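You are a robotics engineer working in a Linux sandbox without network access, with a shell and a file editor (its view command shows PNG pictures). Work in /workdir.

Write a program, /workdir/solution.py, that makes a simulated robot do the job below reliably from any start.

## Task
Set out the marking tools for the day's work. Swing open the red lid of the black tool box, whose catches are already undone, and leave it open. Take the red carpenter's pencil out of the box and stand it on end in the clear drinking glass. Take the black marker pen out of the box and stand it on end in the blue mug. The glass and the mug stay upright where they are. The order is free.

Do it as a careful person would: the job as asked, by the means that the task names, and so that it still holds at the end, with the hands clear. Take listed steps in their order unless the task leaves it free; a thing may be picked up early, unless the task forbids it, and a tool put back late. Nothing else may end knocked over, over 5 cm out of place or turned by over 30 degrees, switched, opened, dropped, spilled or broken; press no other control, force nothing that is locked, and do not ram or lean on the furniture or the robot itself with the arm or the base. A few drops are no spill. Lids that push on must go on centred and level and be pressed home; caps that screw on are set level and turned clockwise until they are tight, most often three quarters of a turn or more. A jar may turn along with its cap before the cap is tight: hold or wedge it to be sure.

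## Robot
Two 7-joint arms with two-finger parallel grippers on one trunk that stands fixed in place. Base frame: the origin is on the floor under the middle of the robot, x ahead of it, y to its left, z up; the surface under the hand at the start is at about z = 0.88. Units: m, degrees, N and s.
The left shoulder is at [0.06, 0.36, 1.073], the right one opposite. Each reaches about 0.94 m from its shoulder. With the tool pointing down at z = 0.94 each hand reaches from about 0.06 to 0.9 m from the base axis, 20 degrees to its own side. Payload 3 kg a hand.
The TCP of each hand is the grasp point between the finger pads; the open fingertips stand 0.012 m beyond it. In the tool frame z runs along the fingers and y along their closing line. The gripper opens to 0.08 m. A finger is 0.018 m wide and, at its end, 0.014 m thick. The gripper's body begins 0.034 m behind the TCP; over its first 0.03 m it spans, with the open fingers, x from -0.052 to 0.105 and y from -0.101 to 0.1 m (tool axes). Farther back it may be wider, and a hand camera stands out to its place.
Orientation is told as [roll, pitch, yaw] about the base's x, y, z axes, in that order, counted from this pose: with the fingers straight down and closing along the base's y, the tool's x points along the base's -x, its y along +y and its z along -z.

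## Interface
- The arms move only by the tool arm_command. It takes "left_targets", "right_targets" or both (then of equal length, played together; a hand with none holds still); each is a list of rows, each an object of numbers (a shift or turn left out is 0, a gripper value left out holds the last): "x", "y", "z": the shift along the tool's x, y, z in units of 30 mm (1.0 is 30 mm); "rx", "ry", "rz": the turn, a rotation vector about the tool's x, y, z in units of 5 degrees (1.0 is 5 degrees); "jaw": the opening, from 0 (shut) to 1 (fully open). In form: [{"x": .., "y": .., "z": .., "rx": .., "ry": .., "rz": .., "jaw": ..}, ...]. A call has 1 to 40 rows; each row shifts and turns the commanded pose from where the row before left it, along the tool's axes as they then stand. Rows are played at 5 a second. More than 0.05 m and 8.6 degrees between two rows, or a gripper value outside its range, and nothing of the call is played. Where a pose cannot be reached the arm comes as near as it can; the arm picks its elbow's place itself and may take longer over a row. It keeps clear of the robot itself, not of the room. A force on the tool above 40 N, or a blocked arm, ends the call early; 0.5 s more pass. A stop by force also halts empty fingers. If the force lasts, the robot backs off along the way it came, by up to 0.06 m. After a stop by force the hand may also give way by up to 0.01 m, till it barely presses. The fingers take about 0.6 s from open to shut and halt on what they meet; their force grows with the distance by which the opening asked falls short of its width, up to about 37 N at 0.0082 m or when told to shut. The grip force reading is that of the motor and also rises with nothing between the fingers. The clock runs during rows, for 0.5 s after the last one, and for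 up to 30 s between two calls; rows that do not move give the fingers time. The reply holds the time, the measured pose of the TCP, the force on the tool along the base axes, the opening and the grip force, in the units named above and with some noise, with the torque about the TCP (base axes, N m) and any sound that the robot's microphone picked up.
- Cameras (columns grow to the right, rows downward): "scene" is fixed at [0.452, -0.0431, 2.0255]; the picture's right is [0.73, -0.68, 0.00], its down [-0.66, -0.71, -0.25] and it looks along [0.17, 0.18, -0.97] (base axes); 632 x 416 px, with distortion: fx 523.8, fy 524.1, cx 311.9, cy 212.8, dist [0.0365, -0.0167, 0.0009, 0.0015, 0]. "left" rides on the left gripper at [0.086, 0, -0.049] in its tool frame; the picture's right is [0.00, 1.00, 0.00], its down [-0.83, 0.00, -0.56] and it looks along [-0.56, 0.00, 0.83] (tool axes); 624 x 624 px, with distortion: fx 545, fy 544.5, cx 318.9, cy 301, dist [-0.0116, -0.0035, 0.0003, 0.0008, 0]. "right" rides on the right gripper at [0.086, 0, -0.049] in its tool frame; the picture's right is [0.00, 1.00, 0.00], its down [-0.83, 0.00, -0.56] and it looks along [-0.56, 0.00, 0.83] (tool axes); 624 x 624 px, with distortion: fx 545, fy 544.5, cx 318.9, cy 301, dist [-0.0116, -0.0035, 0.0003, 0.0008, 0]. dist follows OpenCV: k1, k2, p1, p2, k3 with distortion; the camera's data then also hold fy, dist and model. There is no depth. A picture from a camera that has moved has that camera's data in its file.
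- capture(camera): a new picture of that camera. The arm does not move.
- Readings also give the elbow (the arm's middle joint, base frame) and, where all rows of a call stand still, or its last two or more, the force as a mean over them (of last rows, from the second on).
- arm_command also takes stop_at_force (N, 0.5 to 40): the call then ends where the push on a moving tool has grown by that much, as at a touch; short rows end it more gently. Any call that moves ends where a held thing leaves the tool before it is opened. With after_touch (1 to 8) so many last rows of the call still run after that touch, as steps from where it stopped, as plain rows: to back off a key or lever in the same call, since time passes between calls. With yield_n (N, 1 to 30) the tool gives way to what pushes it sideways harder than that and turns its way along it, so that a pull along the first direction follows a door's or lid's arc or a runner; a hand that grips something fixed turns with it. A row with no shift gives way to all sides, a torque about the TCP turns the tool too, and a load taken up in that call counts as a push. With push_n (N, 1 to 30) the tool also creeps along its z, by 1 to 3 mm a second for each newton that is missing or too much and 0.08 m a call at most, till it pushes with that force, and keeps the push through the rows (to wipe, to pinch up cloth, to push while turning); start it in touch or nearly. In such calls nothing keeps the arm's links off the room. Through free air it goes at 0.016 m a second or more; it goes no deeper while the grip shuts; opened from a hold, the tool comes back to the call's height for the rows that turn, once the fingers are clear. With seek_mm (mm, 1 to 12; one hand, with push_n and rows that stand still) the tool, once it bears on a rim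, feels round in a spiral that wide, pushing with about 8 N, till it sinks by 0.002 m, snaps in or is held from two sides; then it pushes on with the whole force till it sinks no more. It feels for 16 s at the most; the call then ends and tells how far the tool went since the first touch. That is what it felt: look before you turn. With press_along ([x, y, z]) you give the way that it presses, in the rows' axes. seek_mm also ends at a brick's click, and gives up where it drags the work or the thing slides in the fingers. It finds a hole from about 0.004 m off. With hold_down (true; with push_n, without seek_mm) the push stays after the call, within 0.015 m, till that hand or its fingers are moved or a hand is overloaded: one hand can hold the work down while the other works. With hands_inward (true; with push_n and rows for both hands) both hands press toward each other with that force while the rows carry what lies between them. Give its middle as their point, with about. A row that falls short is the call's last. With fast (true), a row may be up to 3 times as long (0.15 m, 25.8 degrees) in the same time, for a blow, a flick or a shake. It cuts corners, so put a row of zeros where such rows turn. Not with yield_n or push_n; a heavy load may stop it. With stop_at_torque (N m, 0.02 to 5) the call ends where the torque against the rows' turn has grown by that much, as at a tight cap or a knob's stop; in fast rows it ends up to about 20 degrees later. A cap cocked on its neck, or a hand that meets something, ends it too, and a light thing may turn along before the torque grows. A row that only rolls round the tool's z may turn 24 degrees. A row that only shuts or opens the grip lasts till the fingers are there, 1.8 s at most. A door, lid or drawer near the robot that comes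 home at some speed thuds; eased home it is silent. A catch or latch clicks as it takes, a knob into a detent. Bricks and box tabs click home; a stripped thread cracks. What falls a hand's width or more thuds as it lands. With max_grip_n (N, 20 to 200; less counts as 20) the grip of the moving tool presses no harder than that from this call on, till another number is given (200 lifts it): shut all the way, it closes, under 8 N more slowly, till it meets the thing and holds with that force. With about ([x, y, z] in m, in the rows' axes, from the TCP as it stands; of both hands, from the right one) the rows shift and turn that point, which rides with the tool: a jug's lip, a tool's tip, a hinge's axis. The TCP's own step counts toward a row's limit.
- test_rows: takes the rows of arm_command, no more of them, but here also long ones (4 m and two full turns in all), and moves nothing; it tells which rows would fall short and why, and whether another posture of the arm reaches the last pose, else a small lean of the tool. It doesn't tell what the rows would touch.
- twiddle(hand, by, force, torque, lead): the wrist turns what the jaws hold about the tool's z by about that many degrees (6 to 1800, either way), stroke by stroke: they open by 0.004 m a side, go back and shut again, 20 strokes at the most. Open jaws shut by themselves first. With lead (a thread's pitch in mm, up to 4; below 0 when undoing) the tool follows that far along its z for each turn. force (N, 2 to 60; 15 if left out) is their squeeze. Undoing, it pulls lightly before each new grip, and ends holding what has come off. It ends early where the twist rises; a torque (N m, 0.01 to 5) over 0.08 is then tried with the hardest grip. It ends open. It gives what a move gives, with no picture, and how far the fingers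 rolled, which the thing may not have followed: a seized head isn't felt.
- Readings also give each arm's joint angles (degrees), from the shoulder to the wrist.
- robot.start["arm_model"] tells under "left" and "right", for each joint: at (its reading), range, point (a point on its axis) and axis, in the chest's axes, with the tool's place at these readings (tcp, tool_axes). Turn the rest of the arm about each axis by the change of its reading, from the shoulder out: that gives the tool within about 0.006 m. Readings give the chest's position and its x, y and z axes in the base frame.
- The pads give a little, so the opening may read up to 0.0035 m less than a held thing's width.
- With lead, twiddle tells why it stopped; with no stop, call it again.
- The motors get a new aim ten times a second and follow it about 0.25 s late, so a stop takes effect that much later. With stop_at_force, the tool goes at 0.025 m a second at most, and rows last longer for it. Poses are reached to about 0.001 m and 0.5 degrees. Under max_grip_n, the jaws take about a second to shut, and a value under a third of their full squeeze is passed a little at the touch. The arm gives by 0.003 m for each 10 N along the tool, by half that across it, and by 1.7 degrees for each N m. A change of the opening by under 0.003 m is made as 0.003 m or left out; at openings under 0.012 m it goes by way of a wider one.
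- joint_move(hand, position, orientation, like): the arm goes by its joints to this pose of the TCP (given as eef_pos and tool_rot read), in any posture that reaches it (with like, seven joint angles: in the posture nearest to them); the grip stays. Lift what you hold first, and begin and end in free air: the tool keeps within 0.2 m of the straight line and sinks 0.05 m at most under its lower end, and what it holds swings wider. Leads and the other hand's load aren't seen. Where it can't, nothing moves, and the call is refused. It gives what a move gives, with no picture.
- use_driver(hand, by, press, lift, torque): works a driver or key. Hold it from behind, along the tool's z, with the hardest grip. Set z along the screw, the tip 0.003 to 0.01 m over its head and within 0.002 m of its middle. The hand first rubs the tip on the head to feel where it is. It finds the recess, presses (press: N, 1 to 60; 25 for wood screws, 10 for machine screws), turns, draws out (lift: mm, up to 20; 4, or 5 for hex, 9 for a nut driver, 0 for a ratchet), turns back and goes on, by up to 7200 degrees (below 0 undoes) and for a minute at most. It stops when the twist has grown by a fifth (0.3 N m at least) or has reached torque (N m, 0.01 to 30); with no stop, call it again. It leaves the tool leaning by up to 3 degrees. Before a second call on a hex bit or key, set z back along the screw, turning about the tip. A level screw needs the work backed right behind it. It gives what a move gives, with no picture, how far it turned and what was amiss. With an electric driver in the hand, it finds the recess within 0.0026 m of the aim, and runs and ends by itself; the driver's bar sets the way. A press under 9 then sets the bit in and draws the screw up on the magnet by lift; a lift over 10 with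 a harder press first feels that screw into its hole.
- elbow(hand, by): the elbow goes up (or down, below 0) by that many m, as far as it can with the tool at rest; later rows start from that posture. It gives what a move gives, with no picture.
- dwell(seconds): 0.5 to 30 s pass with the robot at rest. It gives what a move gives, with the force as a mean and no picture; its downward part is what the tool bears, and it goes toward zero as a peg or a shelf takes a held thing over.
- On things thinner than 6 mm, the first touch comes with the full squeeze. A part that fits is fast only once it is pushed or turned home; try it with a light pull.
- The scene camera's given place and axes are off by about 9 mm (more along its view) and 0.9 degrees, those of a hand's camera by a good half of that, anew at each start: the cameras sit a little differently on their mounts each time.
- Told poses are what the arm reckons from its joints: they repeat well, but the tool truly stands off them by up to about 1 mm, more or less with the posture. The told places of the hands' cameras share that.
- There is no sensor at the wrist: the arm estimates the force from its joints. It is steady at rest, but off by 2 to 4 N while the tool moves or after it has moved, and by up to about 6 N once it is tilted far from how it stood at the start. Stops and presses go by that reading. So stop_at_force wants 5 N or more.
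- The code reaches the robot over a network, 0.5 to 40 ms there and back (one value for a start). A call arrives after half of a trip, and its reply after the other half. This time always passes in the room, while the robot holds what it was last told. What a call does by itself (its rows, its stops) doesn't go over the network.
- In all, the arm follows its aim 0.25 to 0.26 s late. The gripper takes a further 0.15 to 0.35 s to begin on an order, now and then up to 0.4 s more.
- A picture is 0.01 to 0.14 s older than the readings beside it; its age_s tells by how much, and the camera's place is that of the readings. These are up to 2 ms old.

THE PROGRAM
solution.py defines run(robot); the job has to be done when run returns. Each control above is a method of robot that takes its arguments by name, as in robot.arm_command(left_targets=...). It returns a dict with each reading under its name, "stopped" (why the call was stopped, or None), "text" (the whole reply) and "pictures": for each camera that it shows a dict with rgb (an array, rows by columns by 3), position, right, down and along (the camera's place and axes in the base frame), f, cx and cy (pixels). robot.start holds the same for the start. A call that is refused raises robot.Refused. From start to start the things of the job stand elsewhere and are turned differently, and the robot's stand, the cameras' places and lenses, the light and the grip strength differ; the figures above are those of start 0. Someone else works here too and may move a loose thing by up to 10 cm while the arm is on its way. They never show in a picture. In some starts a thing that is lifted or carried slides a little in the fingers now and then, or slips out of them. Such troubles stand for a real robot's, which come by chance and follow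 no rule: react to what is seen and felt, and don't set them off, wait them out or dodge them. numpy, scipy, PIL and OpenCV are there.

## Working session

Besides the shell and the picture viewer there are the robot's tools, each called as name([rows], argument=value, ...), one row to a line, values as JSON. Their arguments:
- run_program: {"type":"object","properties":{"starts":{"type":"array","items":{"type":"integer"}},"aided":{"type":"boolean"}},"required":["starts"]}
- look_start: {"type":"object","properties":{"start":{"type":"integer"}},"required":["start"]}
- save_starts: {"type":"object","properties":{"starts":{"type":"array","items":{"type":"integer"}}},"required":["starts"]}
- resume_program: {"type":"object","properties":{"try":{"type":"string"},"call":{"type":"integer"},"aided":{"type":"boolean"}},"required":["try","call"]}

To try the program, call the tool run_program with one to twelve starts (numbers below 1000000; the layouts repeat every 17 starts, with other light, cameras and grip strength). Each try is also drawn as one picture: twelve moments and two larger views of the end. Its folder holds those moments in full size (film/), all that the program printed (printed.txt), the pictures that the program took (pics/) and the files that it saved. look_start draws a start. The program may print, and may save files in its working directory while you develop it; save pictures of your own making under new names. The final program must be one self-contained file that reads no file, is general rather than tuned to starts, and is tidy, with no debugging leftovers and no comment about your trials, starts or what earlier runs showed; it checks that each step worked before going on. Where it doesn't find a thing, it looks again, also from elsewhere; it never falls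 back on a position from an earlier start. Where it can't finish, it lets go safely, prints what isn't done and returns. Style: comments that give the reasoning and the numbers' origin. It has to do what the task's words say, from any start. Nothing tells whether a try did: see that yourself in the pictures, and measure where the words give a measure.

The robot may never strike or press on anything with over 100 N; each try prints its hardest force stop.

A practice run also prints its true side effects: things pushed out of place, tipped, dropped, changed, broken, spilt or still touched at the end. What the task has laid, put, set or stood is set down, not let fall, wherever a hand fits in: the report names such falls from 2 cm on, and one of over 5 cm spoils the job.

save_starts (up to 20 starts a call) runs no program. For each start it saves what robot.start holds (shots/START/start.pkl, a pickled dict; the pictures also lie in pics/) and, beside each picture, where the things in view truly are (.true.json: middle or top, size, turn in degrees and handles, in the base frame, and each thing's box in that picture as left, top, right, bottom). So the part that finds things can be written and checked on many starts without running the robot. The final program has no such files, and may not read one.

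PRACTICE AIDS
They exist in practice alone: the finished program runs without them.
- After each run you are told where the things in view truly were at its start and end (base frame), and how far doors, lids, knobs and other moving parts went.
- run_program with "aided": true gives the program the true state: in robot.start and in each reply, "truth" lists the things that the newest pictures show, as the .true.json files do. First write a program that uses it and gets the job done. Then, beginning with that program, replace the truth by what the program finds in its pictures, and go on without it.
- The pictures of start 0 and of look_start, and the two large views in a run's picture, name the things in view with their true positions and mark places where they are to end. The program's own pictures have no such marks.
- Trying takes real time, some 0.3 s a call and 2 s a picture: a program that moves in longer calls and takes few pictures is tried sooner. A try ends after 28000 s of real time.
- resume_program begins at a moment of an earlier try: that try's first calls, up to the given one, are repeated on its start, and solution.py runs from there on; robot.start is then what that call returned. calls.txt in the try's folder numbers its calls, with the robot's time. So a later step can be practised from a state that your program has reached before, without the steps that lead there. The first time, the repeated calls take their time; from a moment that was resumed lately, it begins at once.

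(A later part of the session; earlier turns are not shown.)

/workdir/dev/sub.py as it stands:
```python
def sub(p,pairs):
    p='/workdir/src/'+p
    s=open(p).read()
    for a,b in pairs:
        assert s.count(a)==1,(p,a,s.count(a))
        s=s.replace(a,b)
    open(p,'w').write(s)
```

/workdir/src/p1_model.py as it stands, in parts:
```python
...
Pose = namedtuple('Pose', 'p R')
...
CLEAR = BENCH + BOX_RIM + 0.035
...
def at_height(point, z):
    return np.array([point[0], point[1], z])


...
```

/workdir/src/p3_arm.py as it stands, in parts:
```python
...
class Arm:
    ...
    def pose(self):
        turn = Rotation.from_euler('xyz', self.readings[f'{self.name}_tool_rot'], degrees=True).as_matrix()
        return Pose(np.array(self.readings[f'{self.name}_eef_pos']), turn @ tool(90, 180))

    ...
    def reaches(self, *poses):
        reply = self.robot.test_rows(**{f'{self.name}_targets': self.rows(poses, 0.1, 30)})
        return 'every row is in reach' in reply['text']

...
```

```bash
cd /workdir; cat -n src/p4_job.py | sed -n 240,470p
```

```text
   240	        return ([Pose(at_height(point, CLEAR), R) for point in (arm.pose.p, entry)],
   241	                [Pose(point + 0.018 * UP, R) for point in (entry, p)])
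   242	
   243	    def first_in_reach(self, arm, grasps):
   244	        """The first grasp that the arm can get to. After a miss, the same tool axes are only tried nearer by."""
   245	        too_far = {}
   246	        for grasp in grasps:
   247	            distance, bearing = arm.from_shoulder(grasp.pose.p)
   248	            key = grasp.pose.R.tobytes()
   249	            # The wrist's range less a margin, counted from the direction in which the arm points.
   250	            if (arm.side * (grasp.heading - bearing) + 20) % 360 < 260 and distance < too_far.get(key, 0.9):
   251	                over, down = self.way_down(arm, grasp.pose)
   252	                if arm.reaches(*over, *down):
   253	                    return grasp
   254	                too_far[key] = distance - 0.015
   255	        raise Failed(f'the {arm.name} hand finds no place with room enough')
   256	
   257	    def plan_grasp(self, arm, pen):
   258	        bar = self.lying[pen]
   259	        if self.box.covers(bar.centre):
   260	            fixed = self.box.walls()
   261	        else:
   262	            fixed = self.box.outside() + [Block(centre + 0.01 * UP, 0, (0, 0), cup.reach)
   263	                                          for cup, centre in self.cups.items()]
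   264	        options = grasp_options(pen, bar, fixed, self.other_pens(pen))
   265	        for lay, miss in self.misses:
   266	            if np.linalg.norm(lay.centre - bar.centre) < 0.005:     # what left the pen lying as it was comes last
   267	                options.sort(key=lambda g: g.on_top == miss.on_top and np.linalg.norm(g.pose.p - miss.pose.p) < 0.015)
   268	        return self.first_in_reach(arm, options)
   269	
   270	    def approach(self, pen, giver):
   271	        """Brings a hand over the pen; gives that arm and its grasp. The giver goes first unless it is far off."""
   272	        for bar, score in self.sightings(pen, giver):
   273	            if score < 0.45:    # a little less than is asked of the close look, which decides
   274	                continue
   275	            for arm in sorted(self.arms.values(), key=lambda a: a.from_shoulder(bar.centre)[0] - 0.3 * (a is giver)):
   276	                self.arms[-arm.side].park()
   277	                try:
   278	                    self.look_at_pens(arm, bar.centre)
   279	                    if pen not in self.lying:
   280	                        arm.park()
   281	                        break
   282	                    return arm, self.plan_grasp(arm, pen)
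   283	                except Failed as why:
   284	                    print(why)
   285	                    arm.park()
   286	        raise Failed(f'the {pen.name} is not to be seen in any place where a hand can take it')
   287	
   288	    def lower(self, arm, grasp):
   289	        """Brings the hand down till it touches, and gives how far above the floor that was."""
   290	        over, down = self.way_down(arm, grasp.pose)
   291	        arm.go(*over, step=0.02)
   292	        arm.ease(*down)
   293	        for _ in range(3):
   294	            arm.set_down(0.025)
   295	            height = arm.pose.p[2] - grasp.pose.p[2]
   296	            if height < grasp.pen.height + 0.002:
   297	                break
   298	            arm.go(arm.shifted(0.15 * (down[0].p - down[1].p)))     # higher than a pen: it rubs on a wall
   299	        return height
   300	
   301	    def lift(self, arm):
   302	        arm.go(Pose(at_height(arm.pose.p, CLEAR), arm.pose.R), step=0.015)
   303	
   304	    def pick(self, arm, grasp):
   305	        arm.grip(grasp.opening)
   306	        if self.lower(arm, grasp) > 0.004:
   307	            arm.go(arm.shifted(-0.003 * UP))    # a finger stands on the pen: about 6 N on it let the jaws roll it
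   308	        arm.grip(0)
   309	        if arm.holds():
   310	            arm.grasp = grasp._replace(on_top=False)
   311	        else:
   312	            arm.grip(arm.width + 0.01)      # leaves whatever else is between the fingers
   313	        self.lift(arm)
   314	        if not arm.holds():
   315	            self.misses.append((self.lying[grasp.pen], grasp))
   316	            raise Failed(f'the fingers came up without the {grasp.pen.name}')
   317	
   318	    def lay_down(self, arm):
   319	        options = laying_options(arm.grasp, self.box, self.other_pens(arm.grasp.pen))
   320	        self.lower(arm, self.first_in_reach(arm, options))
   321	        arm.grip(0.03)
   322	        self.lift(arm)
   323	
   324	    # ---- handing over and standing
   325	
   326	    def offer(self, giver, pen):
   327	        """Holds the pen's free end out to the other hand; gives that end and the direction from it along the pen.
   328	
   329	        This is done over the box, which catches a pen that slips, and no farther out than both arms reach.
   330	        """
   331	        side, place = giver.side, self.box.origin
   332	        p = np.array([min(place[0] - 0.02, 0.72), place[1] / 2 + side * 0.02, BENCH + 0.25])
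   333	        if giver.grasp is None:
   334	            # Hands that point at each other reach 0.1 below the pen.
   335	            giver.go(Pose(p + 0.05 * (UP + side * Y), pointing(-side * Y)), step=0.02)
   336	            p, R = giver.pose
   337	            return p + (pen.length - OVERLAP) * R[:, 2], side * Y
   338	        giver.go(giver.shifted(min(p[0] - giver.pose.p[0], 0) * X), Pose(p, tool(135, side * 90)), step=0.02)
   339	        p, R = giver.pose
   340	        tail, *_, front = p + held_pen(giver.grasp) @ R.T
   341	        along = unit((front - tail) * [0, 1, 1])
   342	        return tail + pen.point * along, along
   343	
   344	    def hand_over(self, giver, taker, pen):
   345	        end, along = self.offer(giver, pen)
   346	        R = pointing(along)
   347	        taker.grip(0.04)    # as wide as fits under the giver's body, in case the pen has slid
   348	        taker.travel(Pose(end - 0.12 * along + taker.side * 0.1 * Y, R))
   349	        if not giver.holds():
   350	            raise Failed(f'the {pen.name} slipped out of the {giver.name} hand')
   351	        taker.go(Pose(end - 0.1 * along, R), Pose(end - 0.035 * along, R))
   352	        try:
   353	            taker.ease(Pose(end + OVERLAP * along, R))
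   354	            taker.grip(0)
   355	            if not taker.holds():
   356	                raise Failed(f"the {taker.name} hand didn't get the {pen.name}'s end")
   357	        except Failed:
   358	            taker.grip(0.04)
   359	            taker.go(Pose(end - 0.1 * along, R))
   360	            raise
   361	        giver.grip(0.036)
   362	        giver.go(giver.shifted(-0.06 * giver.pose.R[:, 2]), step=0.02)
   363	        giver.park()
   364	
   365	    def poise(self, arm, pen, place, foot_z, heading=180):
   366	        """The hand that holds the pen by its end with the foot at this height, aimed at a cup's middle.
   367	
   368	        The camera is toward the robot, away from the tools at the back of the bench. The pen is upright unless
   369	        the arm has to lean it to reach; up to 20 degrees it still passes the rim by 10 mm.
   370	        """
   371	        outward = level(arm.from_shoulder(place)[1])
   372	        middle = at_height(place, BENCH + 0.05)
   373	        for lean in (0, 10, 20):
   374	            R = about(np.cross(outward, UP), lean) @ tool(90, heading)
   375	            pose = Pose(middle + R[:, 2] * ((foot_z - middle[2]) / R[2, 2] - pen.length - pen.point + OVERLAP), R)
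   376	            if arm.reaches(pose):
   377	                return pose
   378	        raise Failed(f"the {arm.name} arm can't reach over that place")
   379	
   380	    def release(self, arm):
   381	        arm.grip(0.03)
   382	        arm.go(arm.shifted(-0.06 * arm.pose.R[:, 2]), step=0.01)
   383	
   384	    def stand(self, arm, pen, cup):
   385	        """Lowers the pen into the cup, looking before each stage that the cup is still under it."""
   386	        arm.go(self.poise(arm, pen, self.cups[cup], CLEAR), step=0.02)
   387	        for foot_z in (cup.rim + 0.025, cup.floor + 0.02, None):
   388	            centre, score = find_ring(arm.look(), cup, self.cups[cup], 0.03)
   389	            if score < 0.4 or np.linalg.norm(centre - self.cups[cup]) > 0.018:
   390	                raise Failed(f"the {cup.name} isn't where it was seen before")
   391	            self.cups[cup] = centre
   392	            if foot_z is not None:
   393	                arm.ease(self.poise(arm, pen, centre, foot_z))
   394	        if not arm.set_down(0.04 + pen.point):
   395	            raise Failed(f"the {pen.name} didn't meet the {cup.name}'s floor")
   396	        self.release(arm)
   397	
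   398	    def sees_standing(self, arm, pen, cup):
   399	        """Looks into the cup, and again from the side, since a pen that leans toward the camera hardly shows."""
   400	        for heading in (180, arm.side * 110):
   401	            arm.go(self.poise(arm, pen, self.cups[cup] + 0.1 * level(heading), CLEAR, heading))
   402	            if standing_score(arm.look(), pen, cup, self.cups[cup]) > 0.55:
   403	                return True
   404	        return False
   405	
   406	    def set_out(self, pen, cup):
   407	        """One round of getting the pen into its cup, from wherever it is now; tells whether it stands there."""
   408	        self.locate_cup(cup, 1 if cup not in self.cups or self.cups[cup][1] > 0 else -1)
   409	        taker = self.arms[1 if self.cups[cup][1] > self.box.origin[1] else -1]
   410	        giver = self.arms[-taker.side]
   411	        if not (taker.holds() or giver.holds()):
   412	            arm, grasp = self.approach(pen, giver)
   413	            self.pick(arm, grasp)
   414	            if grasp.tail < TAIL:
   415	                return False    # tidying up lays it where it can be taken by its middle
   416	            if arm is taker:    # a hand can't take an end from itself, so the pen goes there and back
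   417	                self.hand_over(taker, giver, pen)
   418	        if giver.holds():
   419	            self.hand_over(giver, taker, pen)
   420	        try:
   421	            self.stand(taker, pen, cup)
   422	        except Failed as why:
   423	            if taker.holds():
   424	                raise
   425	            print(why)      # the pen slipped out, maybe into the cup
   426	        return self.sees_standing(taker, pen, cup)
   427	
   428	    def put_back(self, pen):
   429	        """Sets a pen that is still in a hand down in the box."""
   430	        for arm in self.arms.values():
   431	            if arm.holds():
   432	                arm.go(self.poise(arm, pen, self.box.origin, CLEAR), step=0.02)
   433	                arm.ease(self.poise(arm, pen, self.box.origin, BENCH + BOX_FLOOR + 0.025))
   434	                arm.set_down(0.04 + pen.point)
   435	                self.release(arm)
   436	        return True
   437	
   438	    def persist(self, rounds, step, *things):
   439	        """Repeats a step, each time from tidied hands, till it tells of success."""
   440	        for _ in range(rounds):
   441	            try:
   442	                if self.tidy_up() and step(*things):
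   443	                    return True
   444	            except (Failed, self.robot.Refused) as why:
   445	                print(why)
   446	        return False
   447	
   448	
   449	def run(robot):
   450	    job = Job(robot)
   451	    job.persist(2, job.get_ready)
   452	    for cup, side in ((GLASS, 1), (MUG, -1)):
   453	        job.persist(1, job.locate_cup, cup, side)
   454	    undone = []
   455	    is_open = job.persist(5, job.open_lid)
   456	    for pen, cup in ((MARKER, MUG), (PENCIL, GLASS)):
   457	        if not (is_open and job.persist(ROUNDS, job.set_out, pen, cup)):
   458	            undone.append(f'the {pen.name} is not in the {cup.name}')
   459	            job.persist(2, job.put_back, pen)
   460	    if not (is_open and job.persist(2, job.open_lid)):
   461	        undone.append('the lid is not open')
   462	    job.persist(2, job.tidy_up)
   463	    print('Not done: ' + '; '.join(undone) if undone else 'The lid is open and both pens stand in their cups.')
```

```bash
cd /workdir/dev; cat build.sh wrap.py show.py rep.py swap.py drop.py; ls ../runs | tail -20
```

```text
#!/bin/bash
cd /workdir; cat src/p*.py > solution.py; [ "$1" = final ] || cat dev/wrap.py $1 >> solution.py; python3 -m py_compile solution.py && rm -rf __pycache__ && wc -l solution.py


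# ================= development wrapper (not part of the solution)
import pickle, traceback, inspect
_LOG = []
_NOTES = []
def note(*a):
    s = ' '.join(np.array2string(np.asarray(x), precision=4, suppress_small=True) if not isinstance(x, str) else x for x in a)
    _LOG.append(dict(call='note', text=s))
class _Spy:
    def __init__(self, robot):
        self._r = robot; self.Refused = robot.Refused
        self.start = {k: v for k, v in robot.start.items() if k != 'truth'}
        _LOG.append(dict(call='start', reply={k: v for k, v in robot.start.items() if k != 'pictures'}))
    def __getattr__(self, name):
        def f(**kw):
            rep = getattr(self._r, name)(**kw)
            where = [fr.function for fr in inspect.stack(0)[1:8]]
            _LOG.append(dict(call=name, where=where, kw={k: (v if not k.endswith('targets') else (len(v), v[0].get('jaw'))) for k, v in kw.items()},
                             reply={k: v for k, v in rep.items() if k != 'pictures'}))
            return {k: v for k, v in rep.items() if k != 'truth'}
        return f
def _logged(name, show):
    f = globals()[name]
    def g(*a, **k):
        r = f(*a, **k); note(name, inspect.stack(0)[1].function, *show(a, r)); return r
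    globals()[name] = g
_logged('find_bar', lambda a, r: (a[1].name, int(a[3]), r[0].centre, r[0].heading, round(r[1], 2)))
_logged('find_ring', lambda a, r: (a[1].name, r[0], round(r[1], 2)))
_logged('fit_box', lambda a, r: (a[2], r[0].place, round(r[1], 2)))
_logged('standing_score', lambda a, r: (round(r, 2),))
_logged('shows_open_lid', lambda a, r: (str(r),))
_plan = Job.plan_grasp
def _plan2(self, arm, pen):
    g = _plan(self, arm, pen); b = self.lying[pen]
    note('grasp', arm.name, 'tcp', self.box.local(g.pose.p), 'head', g.heading, 'skew', g.heading - b.heading, 'pitch', round(np.degrees(np.arcsin(min(1, -g.pose.R[2, 2])))), 'open', g.opening, 'off', (b.centre - g.pose.p) @ g.pose.R[:, 1], 'tail', g.tail)
    return g
Job.plan_grasp = _plan2
_print = print
def print(*a): note('PRINT', *map(str, a)); _print(*a)
_run = run
def run(robot):
    try:
        _run(_Spy(robot))
    except Exception:
        print(traceback.format_exc()[-600:])
    finally:
        pickle.dump(_LOG, open('log.pkl', 'wb'))
import sys,pickle,glob,numpy as np
L=pickle.load(open(glob.glob(f'/workdir/runs/{sys.argv[1]}*/log.pkl')[0],'rb'))
a=int(sys.argv[2]) if len(sys.argv)>2 else 0; b=int(sys.argv[3]) if len(sys.argv)>3 else 9999
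n=0
for e in L:
    if e['call']=='note':
        if a<=n<=b: print('   #',e['text'])
        continue
    if e['call']=='start': continue
    n+=1
    if not a<=n<=b: continue
    r=e['reply']; w=[x for x in e['where'] if x not in('play','go','<lambda>','run','<module>')][:2]
    if e['call']=='arm_command':
        h='left' if 'left_targets' in e['kw'] else 'right'
        print(n,h[0],w[0],e['kw'][h+'_targets'][0],r[h+'_eef_pos'],r[h+'_tool_rot'],'w',r[h+'_width'],'F',r[h+'_wrist_force'],*(['q',np.round(r[h+'_joint angles']).astype(int).tolist()] if len(sys.argv)>4 else []),(r['stopped'] or '')[:90])
    elif e['call']=='test_rows': print(n,'test',r['text'][:150].replace('\n',' '))
    else: print(n,e['call'],e['kw'],w)
import sys,pickle,glob,re,numpy as np
from base import rpy_to_R
np.set_printoptions(precision=1,suppress=True,linewidth=220)
N={'marker pen':'M','carpenter pencil':'P','mug':'mug','tumbler':'glass','tool box':'box'}
for d in sorted(glob.glob(f'/workdir/runs/{sys.argv[1]}*'),key=lambda s:(s.split('/')[-1][:3],int(s.split('start')[-1]))):
    L=pickle.load(open(d+'/log.pkl','rb')); last={}; st={}; rel={}; n=0; out=[]; box=None
    for e in L:
        if e['call']=='note':
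            if len(sys.argv)>2 and re.match(sys.argv[2],e['text']): out.append('#'+re.sub(r'\s+',' ',e['text']))
            continue
        r=e['reply']; n+=e['call']!='start'; st.update({k:v for k,v in r.items() if k!='truth'})
        w=([x for x in e.get('where',[]) if x not in('play','go','<lambda>','run','<module>','grip','feel','look','ease','set_down','travel','release','park')]+[''])[0]
        if r.get('stopped') and not ('set_down' in e['where'] and 'as was asked' in r['stopped']): out.append(f'\n    {n} {w} STOP {r["stopped"][:110]}')
        for t in r.get('truth',[]):
            if t['name']=='tool box lid' and box is None: box=np.array(t['pivot'])-[.106,0,.124]
            if t['name'] not in N: continue
            k=N[t['name']]; c=np.array(t['centre']); held=None
            if k in 'MP':
                for h in('left','right'):
                    q=rpy_to_R(st[h+'_tool_rot']).T@(c-st[h+'_eef_pos'])
                    if .004<st[h+'_width']<.018 and np.linalg.norm(q)<.09:
                        held=h
                        if (k,h) in rel and np.linalg.norm(q-rel[k,h])>.002: out.append(f'\n    {n} {w} SLIDE {k} {h} {rel[k,h]*1e3}->{q*1e3} tilt {t["tilt"]}')
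                        rel[k,h]=q
                    else: rel.pop((k,h),None)
            if k in last and not held and np.linalg.norm(c-last[k]['centre'])>.006 and not (k in'MP' and w=='stand' and c[2]>.93):
                out.append(f'\n    {n} {w} MOVE {k} {(np.array(last[k]["centre"])-box)*1e3}->{(c-box)*1e3} yaw {last[k]["yaw"]}->{t["yaw"]} tilt {t["tilt"]}')
            last[k]=t
    fin=[]
    for k,cup in(('M','mug'),('P','glass')):
        if k in last and cup in last:
            c=np.array(last[cup]['centre']); a=np.radians(last[cup]['yaw'])
            if cup=='mug': c=c-.019*np.array([np.cos(a),np.sin(a),0])
            fin.append(f'{k} off {np.linalg.norm((last[k]["centre"]-c)[:2])*1e3:.0f} z {last[k]["foot_top_z"]} tilt {last[k]["tilt"]}')
    print(d.split('/')[-1],*fin,*out)

# dev: let the wrong hand pick the pens
_approach = Job.approach
Job.approach = lambda self, pen, giver: _approach(self, pen, self.arms[-giver.side])

# dev: let each pen fall once at a random moment of its carry
_rng = np.random.default_rng()
_play = Arm.play; _state = dict(left=None)
def _dropping(self, rows, **options):
    other = [a for a in _state['job'].arms.values() if a is not self][0]
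    if _state['left'] is not None and self.holds() and not other.holds() and 'x' in rows[0]:
        if _state['left'] < len(rows):
            k = _state['left']; _state['left'] = None
            if k: _play(self, rows[:k], **options)
            note('PRINT DROP', self.name, _state['job'].box.local(self.pose.p))
            _play(self, [{'jaw': 0.4}]); _play(self, [{'jaw': 0.0}])
            return 'stopped: the held thing left the tool (injected)'
        _state['left'] -= len(rows)
    return _play(self, rows, **options)
Arm.play = _dropping
_set_out = Job.set_out; _seen = set()
def _arming(self, pen, cup):
    if pen not in _seen:
        _seen.add(pen); _state['left'] = int(_rng.integers(3, 62))
    return _set_out(self, pen, cup)
Job.set_out = _arming
_init = Job.__init__
def _init2(self, robot): _init(self, robot); _state['job'] = self
Job.__init__ = _init2
015_start43
016_start44
016_start45
016_start46
016_start47
016_start48
016_start49
017_start35
017_start43
017_start46
017_start47
018_start50
018_start51
018_start52
018_start53
018_start54
018_start55
019_start46
019_start50
019_start55
```

```bash
cd /workdir/dev; python3 show.py 019_start50 0 999 q | grep -v ' test ' | cut -c1-210 | sed -n 25,140p
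```

```text
20 r grip 1 [0.611, -0.1634, 1.0134] [0.4, 67.8, -179.4] w 0.032 F [1.2, 4.6, -0.7] q [-3, 2, 24, 135, -138, 30, -31] 
21 r swing_lid 14 [0.6527, -0.1639, 1.1381] [0.4, 71.9, -179.6] w 0.032 F [-0.8, 4.5, -2.5] q [-4, -3, 22, 125, -127, 20, -45] 
22 r swing_lid 14 [0.7571, -0.1632, 1.2158] [0.3, 76.0, -179.4] w 0.032 F [-0.4, 0.8, 1.0] q [-5, 10, 20, 102, -117, 17, -61] 
23 r swing_lid 14 [0.8889, -0.1633, 1.2194] [0.3, 79.7, -179.6] w 0.032 F [-3.0, 3.9, -0.9] q [-4, 36, 22, 70, -111, 17, -78] 
24 r grip 1 [0.8885, -0.1633, 1.2194] [0.4, 79.8, -179.7] w 0.052 F [0.0, 1.7, -0.6] q [-4, 36, 22, 70, -112, 17, -78] 
25 r swing_lid 3 [0.8221, -0.1639, 1.2332] [0.2, 79.8, -179.8] w 0.052 F [-0.5, 1.0, -0.3] q [-5, 21, 21, 87, -118, 18, -66] 
26 joint_move {'hand': 'right', 'position': [0.6456021975135728, -0.05143369565966833, 1.29], 'orientation': [0.0, 40.00000000000001, -179.87081201529983], 'like': [0, 0, 0, 110, 0, 50, -170.12918798470014]} ['
27 capture {'camera': 'right'} ['look', 'look_into_box']
   # fit_box look_into_box dark [ 0.7298 -0.0486 -0.1854] 0.91
   # shows_open_lid open_lid True
28 joint_move {'hand': 'right', 'position': [0.53, -0.36, 1.33], 'orientation': [1.2722218725854067e-14, 40.00000000000001, 180.0], 'like': [0, 0, 0, 110, 0, 50, -170.0]} ['travel', 'park']
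29 joint_move {'hand': 'right', 'position': [0.53, -0.36, 1.33], 'orientation': [1.2722218725854067e-14, 40.00000000000001, 180.0], 'like': [0, 0, 0, 110, 0, 50, -170.0]} ['travel', 'survey']
30 capture {'camera': 'right'} ['look', 'survey']
   # find_ring locate_cup mug [ 0.5655 -0.3881  0.975 ] 1.
31 joint_move {'hand': 'right', 'position': [0.6448135921786305, -0.04830874771666504, 1.29], 'orientation': [0.0, 40.00000000000001, 179.81462762059454], 'like': [0, 0, 0, 110, 0, 50, -169.81462762059454]} ['t
32 capture {'camera': 'right'} ['look', 'look_into_box']
   # fit_box look_into_box dark [ 0.7296 -0.0486 -0.2496] 0.91
   # find_bar sightings marker 1 [0.7188 0.0021 0.89  ] 0.5121 0.94
33 joint_move {'hand': 'right', 'position': [0.6398440863154888, 0.002438361546615501, 1.23], 'orientation': [1.2722218725854067e-14, 34.0, 179.75036050737137], 'like': [0, 0, 0, 110, 0, 50, -169.75036050737134
34 r look_at_pens 6 [0.6799, 0.0027, 1.0807] [0.1, 34.0, -180.0] w 0.052 F [0.2, 0.8, -0.2] q [30, 18, 2, 103, -34, 34, -124] 
35 capture {'camera': 'right'} ['look', 'look_at_pens']
   # find_bar look_at_pens marker 1 [0.7187 0.0009 0.89  ] 0.0219 0.93
   # find_bar look_at_pens pencil 1 [ 0.7249 -0.1016  0.888 ] 0.151 0.87
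   # grasp right tcp [-0.0111  0.0495  0.0174] head 0.0219 skew 0. pitch 80 open 0.04 off 0. tail 0.06
37 r grip 1 [0.6799, 0.0026, 1.0807] [0.1, 34.0, -180.0] w 0.0398 F [0.2, 0.9, -0.4] q [30, 18, 2, 103, -34, 34, -124] 
38 r lower 6 [0.7131, -0.0084, 1.0376] [-0.3, 9.9, -179.9] w 0.0398 F [-0.3, 0.9, 0.2] q [24, 32, 7, 80, -10, 59, -146] 
39 r ease 15 [0.7188, 0.0002, 0.9154] [0.1, 10.0, 179.8] w 0.0398 F [-0.1, 1.6, -0.7] q [24, 41, 7, 83, -13, 48, -143] 
40 r set_down 13 [0.7188, 0.0006, 0.8977] [0.1, 10.0, 179.8] w 0.0398 F [-0.3, 0.3, -0.3] q [24, 43, 7, 83, -13, 46, -142] stopped in row 13 (right hand): the force on the tool changed by as much as was asked; 
41 r set_down 1 [0.7187, 0.0005, 0.8987] [0.1, 10.0, 179.8] w 0.0398 F [0.2, 0.9, -0.7] q [24, 43, 7, 84, -13, 46, -142] 
42 r grip 1 [0.7187, 0.0005, 0.8988] [0.1, 10.0, 179.8] w 0.0 F [0.1, 1.0, -0.7] q [24, 43, 7, 84, -13, 46, -142] 
43 r grip 1 [0.7187, 0.0005, 0.8988] [0.1, 10.0, 179.8] w 0.0099 F [0.2, 0.9, -0.7] q [24, 43, 7, 84, -13, 46, -142] 
44 r lift 10 [0.719, 0.0001, 1.037] [0.1, 10.0, 179.8] w 0.0099 F [0.8, -0.6, -0.4] q [23, 34, 9, 77, -12, 61, -145] 
   # PRINT the fingers came up without the marker
45 r park 9 [0.7189, 0.0013, 1.2061] [0.1, 10.0, 179.8] w 0.0099 F [-0.1, 2.5, -1.0] q [25, 39, 10, 44, -12, 89, -148] 
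46 joint_move {'hand': 'right', 'position': [0.53, -0.36, 1.33], 'orientation': [1.2722218725854067e-14, 40.00000000000001, 180.0], 'like': [0, 0, 0, 110, 0, 50, -170.0]} ['travel', 'park']
47 joint_move {'hand': 'right', 'position': [0.53, -0.36, 1.33], 'orientation': [1.2722218725854067e-14, 40.00000000000001, 180.0], 'like': [0, 0, 0, 110, 0, 50, -170.0]} ['travel', 'survey']
48 capture {'camera': 'right'} ['look', 'survey']
   # find_ring locate_cup mug [ 0.5654 -0.3883  0.975 ] 1.
49 joint_move {'hand': 'right', 'position': [0.6446235126956839, -0.04819696303178241, 1.29], 'orientation': [1.2722218725854067e-14, 40.00000000000001, 179.75036050737137], 'like': [0, 0, 0, 110, 0, 50, -169.7
50 capture {'camera': 'right'} ['look', 'look_into_box']
   # fit_box look_into_box dark [ 0.7298 -0.0487 -0.0898] 0.89
   # find_bar sightings marker 1 [ 0.7272 -0.0594  0.89  ] -6.0803 0.96
51 joint_move {'hand': 'right', 'position': [0.6397522138541414, -0.05926436867845523, 1.23], 'orientation': [0.0, 34.00000000000002, 179.91016121796685], 'like': [0, 0, 0, 110, 0, 50, -169.91016121796685]} ['t
52 r look_at_pens 6 [0.6801, -0.0587, 1.0795] [-0.1, 34.1, 179.9] w 0.0099 F [-0.5, 0.9, 0.3] q [28, 12, -1, 111, -31, 29, -129] 
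53 capture {'camera': 'right'} ['look', 'look_at_pens']
   # find_bar look_at_pens marker 1 [ 0.7273 -0.0603  0.89  ] -5.7782 0.95
   # find_bar look_at_pens pencil 1 [ 0.7238 -0.1011  0.888 ] 0.0733 0.89
   # grasp right tcp [-0.0064 -0.0112  0.0174] head -5.7782 skew 0. pitch 80 open 0.024 off -0. tail 0.056
55 r grip 1 [0.6799, -0.0589, 1.0794] [0.0, 34.1, 180.0] w 0.0239 F [-0.8, -0.4, -0.3] q [28, 12, -1, 111, -31, 29, -129] 
56 r lower 7 [0.7136, -0.0506, 1.0377] [-0.2, 9.7, 174.3] w 0.0239 F [-0.7, 0.7, -0.3] q [23, 28, 5, 86, -9, 58, -144] 
57 r ease 15 [0.7231, -0.0598, 0.9153] [-0.3, 9.8, 174.3] w 0.0239 F [0.1, 0.9, -0.5] q [23, 37, 3, 91, -9, 44, -143] 
58 r set_down 13 [0.7233, -0.0596, 0.8977] [-0.1, 9.9, 174.3] w 0.0239 F [0.0, 1.1, -0.9] q [23, 39, 3, 91, -10, 42, -143] stopped in row 13 (right hand): the force on the tool changed by as much as was asked; 
59 r set_down 1 [0.7234, -0.0595, 0.8988] [-0.1, 9.9, 174.3] w 0.0239 F [0.5, 1.2, -0.3] q [23, 38, 3, 91, -10, 43, -143] 
60 r grip 1 [0.7233, -0.0595, 0.8988] [-0.1, 9.9, 174.3] w 0.0104 F [0.5, 1.2, -0.2] q [23, 38, 3, 91, -10, 42, -143] 
61 r lift 10 [0.7237, -0.0596, 1.0373] [-0.1, 9.9, 174.3] w 0.0104 F [0.6, 1.8, -1.6] q [22, 29, 5, 84, -9, 58, -145] 
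62 r offer 20 [0.709, -0.0437, 1.13] [0.2, -45.1, 89.8] w 0.0104 F [1.7, 0.4, 0.0] q [8, 23, 11, 88, 45, 62, -91] 
63 l grip 1 [0.5298, 0.3599, 1.3298] [0.2, 40.0, -179.9] w 0.04 F [1.2, -1.1, 1.8] q [11, -36, -8, 130, -9, 46, -174] 
64 joint_move {'hand': 'left', 'position': [0.7091409684260003, 0.16387038010639815, 1.2695520839863519], 'orientation': [-34.899796469012976, 0.0, 6.3611093629270335e-15], 'like': [0, 0, 0, 110, 0, 50, 10.0]} 
65 l hand_over 7 [0.7087, 0.0142, 1.2005] [-34.9, 0.0, -0.1] w 0.04 F [-0.3, -0.4, -0.2] q [0, 28, 28, 72, 20, 69, 19] 
66 l ease 5 [0.7092, -0.0108, 1.1614] [-34.9, 0.0, -0.1] w 0.04 F [0.3, -0.4, 1.3] q [2, 30, 28, 75, 20, 64, 19] 
67 l grip 1 [0.7092, -0.0109, 1.1613] [-35.0, 0.0, 0.4] w 0.0112 F [1.0, -1.1, 1.3] q [2, 29, 28, 76, 20, 63, 19] 
68 r grip 1 [0.7091, -0.0438, 1.1302] [0.1, -45.1, 90.0] w 0.0364 F [1.8, 1.1, -0.6] q [8, 23, 11, 88, 44, 62, -91] 
69 r hand_over 4 [0.709, -0.0865, 1.1725] [0.1, -45.1, 90.0] w 0.0364 F [2.6, 0.7, -1.3] q [5, 20, 10, 86, 44, 69, -91] 
70 r park 2 [0.7092, -0.0864, 1.2065] [0.1, -45.0, 90.0] w 0.0364 F [3.1, 1.3, -1.1] q [5, 20, 10, 82, 43, 72, -88] 
71 joint_move {'hand': 'right', 'position': [0.53, -0.36, 1.33], 'orientation': [1.2722218725854067e-14, 40.00000000000001, 180.0], 'like': [0, 0, 0, 110, 0, 50, -170.0]} ['travel', 'park']
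72 l offer 8 [0.7101, 0.0454, 1.1806] [-90.0, 0.2, -0.1] w 0.0112 F [0.9, -1.7, -1.6] q [-29, 34, 51, 94, 75, 63, -27] 
73 r grip 1 [0.5298, -0.3599, 1.3303] [-0.2, 40.0, 179.9] w 0.0403 F [-0.4, 0.1, -0.4] q [7, -36, -5, 130, -6, 46, -176] 
74 joint_move {'hand': 'right', 'position': [0.709909759208117, -0.2835998339835484, 1.1806], 'orientation': [90.0, 0.0, 0.0], 'like': [0, 0, 0, 110, 0, 50, 10.0]} ['travel', 'hand_over']
75 r hand_over 7 [0.7089, -0.0984, 1.1793] [90.1, -0.1, -0.1] w 0.0403 F [3.6, 1.4, -0.9] q [-40, 36, 59, 97, 69, 64, -26] 
76 r ease 5 [0.7101, -0.0526, 1.1807] [90.0, 0.4, 0.0] w 0.0403 F [3.8, 1.3, -0.4] q [-34, 37, 59, 95, 70, 60, -25] 
77 r grip 1 [0.7101, -0.0527, 1.1805] [90.0, 0.3, 0.0] w 0.0112 F [3.5, 1.5, -0.8] q [-34, 37, 59, 95, 70, 60, -25] 
78 l grip 1 [0.7103, 0.0457, 1.1805] [-89.9, 0.3, -0.1] w 0.0361 F [0.0, -1.4, -0.9] q [-29, 34, 51, 94, 75, 63, -26] 
79 l hand_over 4 [0.7106, 0.1051, 1.1807] [-89.9, 0.3, -0.1] w 0.0361 F [1.7, -2.6, -0.3] q [-34, 31, 50, 96, 74, 69, -26] 
80 l park 2 [0.7107, 0.1055, 1.2053] [-89.8, 0.3, -0.1] w 0.0361 F [1.4, -2.7, -1.3] q [-35, 30, 51, 95, 74, 70, -24] 
81 joint_move {'hand': 'left', 'position': [0.53, 0.36, 1.33], 'orientation': [1.2722218725854067e-14, 40.00000000000001, 180.0], 'like': [0, 0, 0, 110, 0, 50, -170.0]} ['travel', 'park']
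83 r stand 19 [0.5665, -0.3895, 1.1477] [-0.3, 0.0, 0.2] w 0.0112 F [0.1, 0.2, -1.4] q [-55, -14, 47, 118, 11, 72, -12] 
84 capture {'camera': 'right'} ['look', 'stand']
   # find_ring stand mug [ 0.5674 -0.3923  0.975 ] 0.84
86 r ease 4 [0.5673, -0.3913, 1.1094] [-0.2, 0.0, 0.3] w 0.0112 F [0.1, 1.6, -0.7] q [-54, -13, 48, 122, 10, 67, -12] 
87 capture {'camera': 'right'} ['look', 'stand']
   # find_ring stand mug [ 0.5674 -0.3923  0.975 ] 0.77
89 r ease 10 [0.5676, -0.3919, 1.0171] [0.1, -0.2, -0.1] w 0.0112 F [-0.5, -0.1, -0.8] q [-54, -5, 50, 131, 5, 52, -7] 
90 capture {'camera': 'right'} ['look', 'stand']
   # find_ring stand mug [ 0.5654 -0.3923  0.975 ] 0.52
91 r set_down 21 [0.5682, -0.3925, 0.9961] [0.1, -0.1, -0.1] w 0.0112 F [1.3, -0.1, -1.1] q [-54, -2, 50, 132, 2, 49, -5] stopped in row 14 (right hand): the force on the tool changed by as much as was asked; t
92 r set_down 1 [0.5681, -0.3923, 0.9969] [0.1, -0.2, -0.1] w 0.0112 F [1.4, -0.3, -1.7] q [-54, -2, 50, 132, 2, 49, -5] 
93 r grip 1 [0.5681, -0.3923, 0.9969] [0.1, -0.2, -0.1] w 0.0302 F [1.3, -0.3, -1.6] q [-54, -2, 50, 132, 2, 49, -5] 
94 r release 6 [0.5672, -0.3923, 1.0568] [0.1, -0.2, -0.1] w 0.0302 F [0.9, 0.2, -0.9] q [-52, -9, 47, 128, 8, 58, -9] 
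96 r sees_standing 5 [0.4655, -0.3926, 1.1469] [0.2, -0.3, -0.1] w 0.0302 F [0.6, 0.9, -1.5] q [-46, -34, 34, 134, 19, 75, -22] 
97 capture {'camera': 'right'} ['look', 'sees_standing']
   # standing_score sees_standing 0.77
98 r park 3 [0.4656, -0.3928, 1.2065] [0.1, -0.2, -0.1] w 0.0302 F [-0.5, 0.8, -0.6] q [-47, -34, 32, 126, 18, 84, -21] 
99 joint_move {'hand': 'right', 'position': [0.53, -0.36, 1.33], 'orientation': [1.2722218725854067e-14, 40.00000000000001, 180.0], 'like': [0, 0, 0, 110, 0, 50, -170.0]} ['travel', 'park']
100 joint_move {'hand': 'left', 'position': [0.53, 0.36, 1.33], 'orientation': [1.2722218725854067e-14, 40.00000000000001, 180.0], 'like': [0, 0, 0, 110, 0, 50, -170.0]} ['travel', 'survey']
101 capture {'camera': 'left'} ['look', 'survey']
   # find_ring locate_cup glass [0.6001 0.4026 0.972 ] 0.92
102 joint_move {'hand': 'left', 'position': [0.6447689792523955, -0.04857596007932965, 1.29], 'orientation': [0.0, 40.00000000000003, 179.91016121796685], 'like': [0, 0, 0, 110, 0, 50, -170.08983878203315]} ['t
103 capture {'camera': 'left'} ['look', 'look_into_box']
   # fit_box look_into_box dark [ 0.7284 -0.0485 -0.4682] 0.93
   # find_bar sightings pencil 1 [ 0.7231 -0.0995  0.888 ] 0.3992 0.88
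104 joint_move {'hand': 'left', 'position': [0.6379590872419842, -0.09879482623684852, 1.23], 'orientation': [0.0, 34.00000000000002, 179.53181301730874], 'like': [0, 0, 0, 110, 0, 50, -170.4681869826913]} ['tr
105 l look_at_pens 6 [0.6776, -0.0977, 1.0803] [-0.4, 34.1, 179.4] w 0.0361 F [1.8, -1.4, 0.5] q [38, 28, 2, 88, -33, 42, -120] 
106 capture {'camera': 'left'} ['look', 'look_at_pens']
   # find_bar look_at_pens marker 1 [ 0.703 -0.118  0.89 ] -6.409 0.2
   # find_bar look_at_pens pencil 1 [ 0.7229 -0.1015  0.888 ] 0.0047 0.88
   # grasp left tcp [-0.021  -0.0531  0.016 ] head 0.0047 skew 0. pitch 90 open 0.04 off 0. tail 0.059
108 l grip 1 [0.6777, -0.0976, 1.0799] [-0.4, 34.1, 179.4] w 0.04 F [1.8, -1.6, 0.5] q [38, 28, 2, 88, -33, 42, -120] 
109 l lower 7 [0.7012, -0.0922, 1.0374] [0.1, -0.1, 179.9] w 0.04 F [0.1, -0.6, 1.2] q [31, 58, 11, 35, -9, 88, -143] 
110 l ease 15 [0.7059, -0.1002, 0.9145] [0.1, -0.1, 179.9] w 0.04 F [0.4, 0.3, 2.2] q [30, 60, 12, 48, -10, 72, -141] 
111 l set_down 13 [0.7063, -0.1007, 0.8963] [0.0, -0.1, 179.9] w 0.04 F [-0.4, -0.2, 2.5] q [30, 62, 12, 48, -11, 71, -141] stopped in row 13 (left hand): the force on the tool changed by as much as was asked; 
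112 l set_down 1 [0.7062, -0.1008, 0.8971] [0.1, -0.1, 179.9] w 0.04 F [-0.6, -0.5, 1.9] q [30, 62, 12, 48, -11, 71, -141] 
113 l grip 1 [0.7062, -0.1007, 0.8971] [0.1, -0.1, 179.9] w 0.0133 F [-0.4, -0.4, 1.7] q [30, 62, 12, 48, -11, 71, -141] 
114 l lift 10 [0.7047, -0.0994, 1.0162] [0.2, 0.0, 179.9] w 0.0133 F [0.3, 0.9, -0.2] q [33, 63, 7, 28, -6, 89, -143] 
   # PRINT the left arm fell short of its pose
155 l park 10 [0.7034, -0.0983, 1.0249] [0.2, 0.0, 179.9] w 0.0133 F [0.0, -0.4, -1.9] q [34, 64, 7, 24, -6, 92, -144] 
156 joint_move {'hand': 'left', 'position': [0.53, 0.36, 1.33], 'orientation': [1.2722218725854067e-14, 40.00000000000001, 180.0], 'like': [0, 0, 0, 110, 0, 50, -170.0]} ['travel', 'park']
```

```bash
cd /workdir/dev; python3 show.py 019_start50 106 999 q | cut -c1-230 | awk '/ test /{c++; if(c>4) next} {print}' | sed -n 1,60p
```

```text
106 capture {'camera': 'left'} ['look', 'look_at_pens']
   # find_bar look_at_pens marker 1 [ 0.703 -0.118  0.89 ] -6.409 0.2
   # find_bar look_at_pens pencil 1 [ 0.7229 -0.1015  0.888 ] 0.0047 0.88
107 test every row is in reach
   # grasp left tcp [-0.021  -0.0531  0.016 ] head 0.0047 skew 0. pitch 90 open 0.04 off 0. tail 0.059
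108 l grip 1 [0.6777, -0.0976, 1.0799] [-0.4, 34.1, 179.4] w 0.04 F [1.8, -1.6, 0.5] q [38, 28, 2, 88, -33, 42, -120] 
109 l lower 7 [0.7012, -0.0922, 1.0374] [0.1, -0.1, 179.9] w 0.04 F [0.1, -0.6, 1.2] q [31, 58, 11, 35, -9, 88, -143] 
110 l ease 15 [0.7059, -0.1002, 0.9145] [0.1, -0.1, 179.9] w 0.04 F [0.4, 0.3, 2.2] q [30, 60, 12, 48, -10, 72, -141] 
111 l set_down 13 [0.7063, -0.1007, 0.8963] [0.0, -0.1, 179.9] w 0.04 F [-0.4, -0.2, 2.5] q [30, 62, 12, 48, -11, 71, -141] stopped in row 13 (left hand): the force on the tool changed by as much as was asked; the 
112 l set_down 1 [0.7062, -0.1008, 0.8971] [0.1, -0.1, 179.9] w 0.04 F [-0.6, -0.5, 1.9] q [30, 62, 12, 48, -11, 71, -141] 
113 l grip 1 [0.7062, -0.1007, 0.8971] [0.1, -0.1, 179.9] w 0.0133 F [-0.4, -0.4, 1.7] q [30, 62, 12, 48, -11, 71, -141] 
114 l lift 10 [0.7047, -0.0994, 1.0162] [0.2, 0.0, 179.9] w 0.0133 F [0.3, 0.9, -0.2] q [33, 63, 7, 28, -6, 89, -143] 
   # PRINT the left arm fell short of its pose
115 test left hand would fall short: row 1 (row 1: the arm is stretched; short by 0.012 m and 0.0 degrees; another posture of the arm reaches the last pose)
116 test left hand would fall short: row 4, 5, 6, 7 (row 4: the arm is stretched; short by 0.003 m and 14.0 degrees; another posture of the arm reaches the las
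117 test left hand would fall short: row 1 (row 1: the arm is stretched; short by 0.006 m and 4.0 degrees; another posture of the arm reaches the last pose)
155 l park 10 [0.7034, -0.0983, 1.0249] [0.2, 0.0, 179.9] w 0.0133 F [0.0, -0.4, -1.9] q [34, 64, 7, 24, -6, 92, -144] 
156 joint_move {'hand': 'left', 'position': [0.53, 0.36, 1.33], 'orientation': [1.2722218725854067e-14, 40.00000000000001, 180.0], 'like': [0, 0, 0, 110, 0, 50, -170.0]} ['travel', 'park']
   # PRINT the left hand finds no place with room enough
158 l lower 38 [0.7156, -0.0475, 1.0369] [0.0, 0.2, 179.7] w 0.0133 F [-0.1, -1.2, 0.4] q [30, 49, 5, 50, -4, 81, -147] 
159 l ease 14 [0.7122, -0.0479, 0.9135] [0.0, 0.2, 179.7] w 0.0133 F [0.5, -1.4, 0.2] q [29, 51, 6, 64, -5, 65, -146] 
160 l set_down 13 [0.7119, -0.0487, 0.8972] [0.0, 0.1, 179.7] w 0.0133 F [1.6, -0.1, 1.2] q [29, 52, 6, 64, -5, 64, -146] stopped in row 12 (left hand): the force on the tool changed by as much as was asked; the 
161 l set_down 1 [0.712, -0.0489, 0.898] [0.0, 0.2, 179.7] w 0.0133 F [1.8, -0.2, 0.5] q [29, 52, 6, 64, -5, 64, -146] 
162 l grip 1 [0.7119, -0.0489, 0.8981] [0.0, 0.2, 179.7] w 0.0304 F [1.7, -0.4, 0.3] q [29, 52, 6, 64, -5, 64, -146] 
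163 l lift 10 [0.7123, -0.0488, 1.038] [0.0, 0.2, 179.7] w 0.0304 F [0.3, -0.9, -0.6] q [28, 48, 7, 52, -5, 81, -146] 
164 l park 9 [0.7121, -0.0484, 1.0962] [-0.1, 0.1, 179.7] w 0.0304 F [0.7, -0.9, -0.7] q [30, 56, 6, 29, -5, 96, -147] 
165 joint_move {'hand': 'left', 'position': [0.53, 0.36, 1.33], 'orientation': [1.2722218725854067e-14, 40.00000000000001, 180.0], 'like': [0, 0, 0, 110, 0, 50, -170.0]} ['travel', 'park']
166 joint_move {'hand': 'left', 'position': [0.53, 0.36, 1.33], 'orientation': [1.2722218725854067e-14, 40.00000000000001, 180.0], 'like': [0, 0, 0, 110, 0, 50, -170.0]} ['travel', 'survey']
167 capture {'camera': 'left'} ['look', 'survey']
   # find_ring locate_cup glass [0.6003 0.4024 0.972 ] 0.93
168 joint_move {'hand': 'left', 'position': [0.6433756801326612, -0.04783459108481302, 1.29], 'orientation': [0.0, 40.00000000000001, 179.53181301730874], 'like': [0, 0, 0, 110, 0, 50, -170.4681869826913]} ['travel', 'look_into_bo
169 capture {'camera': 'left'} ['look', 'look_into_box']
   # fit_box look_into_box dark [ 0.7285 -0.049  -0.4635] 0.94
   # find_bar sightings pencil 1 [ 0.7286 -0.0468  0.888 ] -0.2599 0.86
170 joint_move {'hand': 'left', 'position': [0.6385689212758622, -0.0460298436556126, 1.23], 'orientation': [0.0, 34.00000000000002, 179.5364611734963], 'like': [0, 0, 0, 110, 0, 50, -170.46353882650374]} ['travel', 'look_at_pens'
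171 l look_at_pens 6 [0.6785, -0.0469, 1.0805] [-0.1, 34.0, 179.8] w 0.0304 F [0.5, -0.4, 1.1] q [36, 22, 0, 97, -32, 37, -123] 
172 capture {'camera': 'left'} ['look', 'look_at_pens']
   # find_bar look_at_pens marker 1 [ 0.7524 -0.0321  0.89  ] -6.6556 0.19
   # find_bar look_at_pens pencil 1 [ 0.7279 -0.0485  0.888 ] -0.4937 0.81
   # grasp left tcp [-0.0167  0.0005  0.016 ] head -0.4937 skew 0. pitch 90 open 0.04 off -0. tail 0.059
174 l grip 1 [0.6787, -0.0471, 1.08] [-0.1, 33.9, 179.8] w 0.0403 F [1.0, -0.6, 0.2] q [36, 22, 0, 97, -32, 37, -123] 
175 l lower 7 [0.7014, -0.049, 1.0377] [0.1, 0.2, 179.5] w 0.0403 F [0.9, -1.5, 1.8] q [27, 44, 10, 58, -7, 78, -145] 
176 l ease 14 [0.7113, -0.0478, 0.9141] [0.1, -0.3, 179.5] w 0.0403 F [-1.2, -1.4, 0.8] q [26, 52, 10, 64, -8, 66, -145] 
177 l set_down 13 [0.7114, -0.0484, 0.8963] [0.1, -0.3, 179.5] w 0.0403 F [0.3, -0.9, 1.0] q [26, 53, 10, 64, -9, 64, -145] stopped in row 13 (left hand): the force on the tool changed by as much as was asked; the 
178 l set_down 1 [0.7116, -0.0485, 0.8971] [0.1, -0.3, 179.5] w 0.0403 F [-0.2, -0.4, 0.9] q [26, 53, 10, 64, -9, 64, -145] 
179 l grip 1 [0.7116, -0.0485, 0.8972] [0.1, -0.3, 179.5] w 0.0133 F [-0.1, -0.5, 0.8] q [26, 53, 10, 64, -9, 64, -145] 
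180 l lift 10 [0.7108, -0.0483, 1.0379] [0.1, -0.3, 179.5] w 0.0133 F [2.0, -1.6, 0.8] q [26, 48, 12, 52, -8, 81, -145] 
181 l offer 21 [0.709, -0.0046, 1.1311] [0.3, -45.1, -90.3] w 0.0133 F [2.1, 0.1, 0.8] q [8, 26, 17, 84, 41, 58, -86] 
182 r grip 1 [0.5301, -0.3595, 1.3306] [0.1, 39.9, -179.7] w 0.04 F [0.7, 0.6, 0.3] q [7, -36, -5, 130, -6, 46, -176] 
183 joint_move {'hand': 'right', 'position': [0.7087291582230909, -0.2373249014101537, 1.2515405673700197], 'orientation': [44.899607301525826, 0.0, 3.1805546814635168e-15], 'like': [0, 0, 0, 110, 0, 50, 10.0]} ['travel', 'hand_ov
184 r hand_over 7 [0.7075, -0.0767, 1.1911] [44.9, 0.1, 0.1] w 0.04 F [1.9, 0.6, -0.3] q [-14, 23, 35, 85, 33, 66, 6] 
185 r ease 5 [0.7092, -0.0452, 1.1577] [44.9, 0.1, 0.1] w 0.04 F [2.8, -0.1, 0.2] q [-11, 25, 36, 86, 32, 60, 6] 
186 r grip 1 [0.7097, -0.0454, 1.1581] [44.9, 0.1, 0.0] w 0.0081 F [2.7, 0.4, 0.0] q [-11, 25, 35, 86, 32, 60, 7] 
187 l grip 1 [0.7086, -0.0048, 1.1303] [0.4, -45.1, -90.4] w 0.0364 F [0.8, 0.1, 0.1] q [8, 26, 17, 84, 41, 58, -86] 
188 l hand_over 4 [0.7084, 0.0377, 1.1729] [0.4, -45.1, -90.4] w 0.0364 F [1.2, -0.9, -0.7] q [5, 22, 16, 84, 41, 64, -86] 
189 l park 2 [0.7086, 0.038, 1.2058] [0.4, -45.0, -90.4] w 0.0364 F [1.9, -1.5, -0.2] q [5, 22, 16, 79, 40, 68, -83] 
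190 joint_move {'hand': 'left', 'position': [0.53, 0.36, 1.33], 'orientation': [1.2722218725854067e-14, 40.00000000000001, 180.0], 'like': [0, 0, 0, 110, 0, 50, -170.0]} ['travel', 'park']
191 r offer 7 [0.7093, -0.0953, 1.1806] [89.9, -0.3, 0.0] w 0.0081 F [3.9, 0.8, 1.5] q [-34, 32, 51, 96, 74, 68, -27] 
192 l grip 1 [0.5299, 0.3599, 1.33] [0.2, 40.1, -179.9] w 0.0403 F [0.3, -1.8, 1.4] q [7, -36, -6, 130, -6, 46, -176] 
193 joint_move {'hand': 'left', 'position': [0.7093012702481916, 0.263699788290947, 1.1803574026826498], 'orientation': [-90.0, 0.0, 0.0], 'like': [0, 0, 0, 110, 0, 50, 10.0]} ['travel', 'hand_over']
```

```bash
cd /workdir/dev; python3 - <<'E'
from sub import sub
sub('p4_job.py',[("""                if arm.reaches(*over, *down):
""","""                if arm.reaches(*over, *down, Pose(at_height(grasp.pose.p, CLEAR), grasp.pose.R)):
"""),
('''"""The first grasp that the arm can get to. After a miss, the same tool axes are only tried nearer by."""''',
 '''"""The first grasp that the arm can get to and lift from. After a miss, like ones are only tried nearer by."""''')])
E
cd ..; dev/build.sh dev/drop.py
```

```text
1101 solution.py
```

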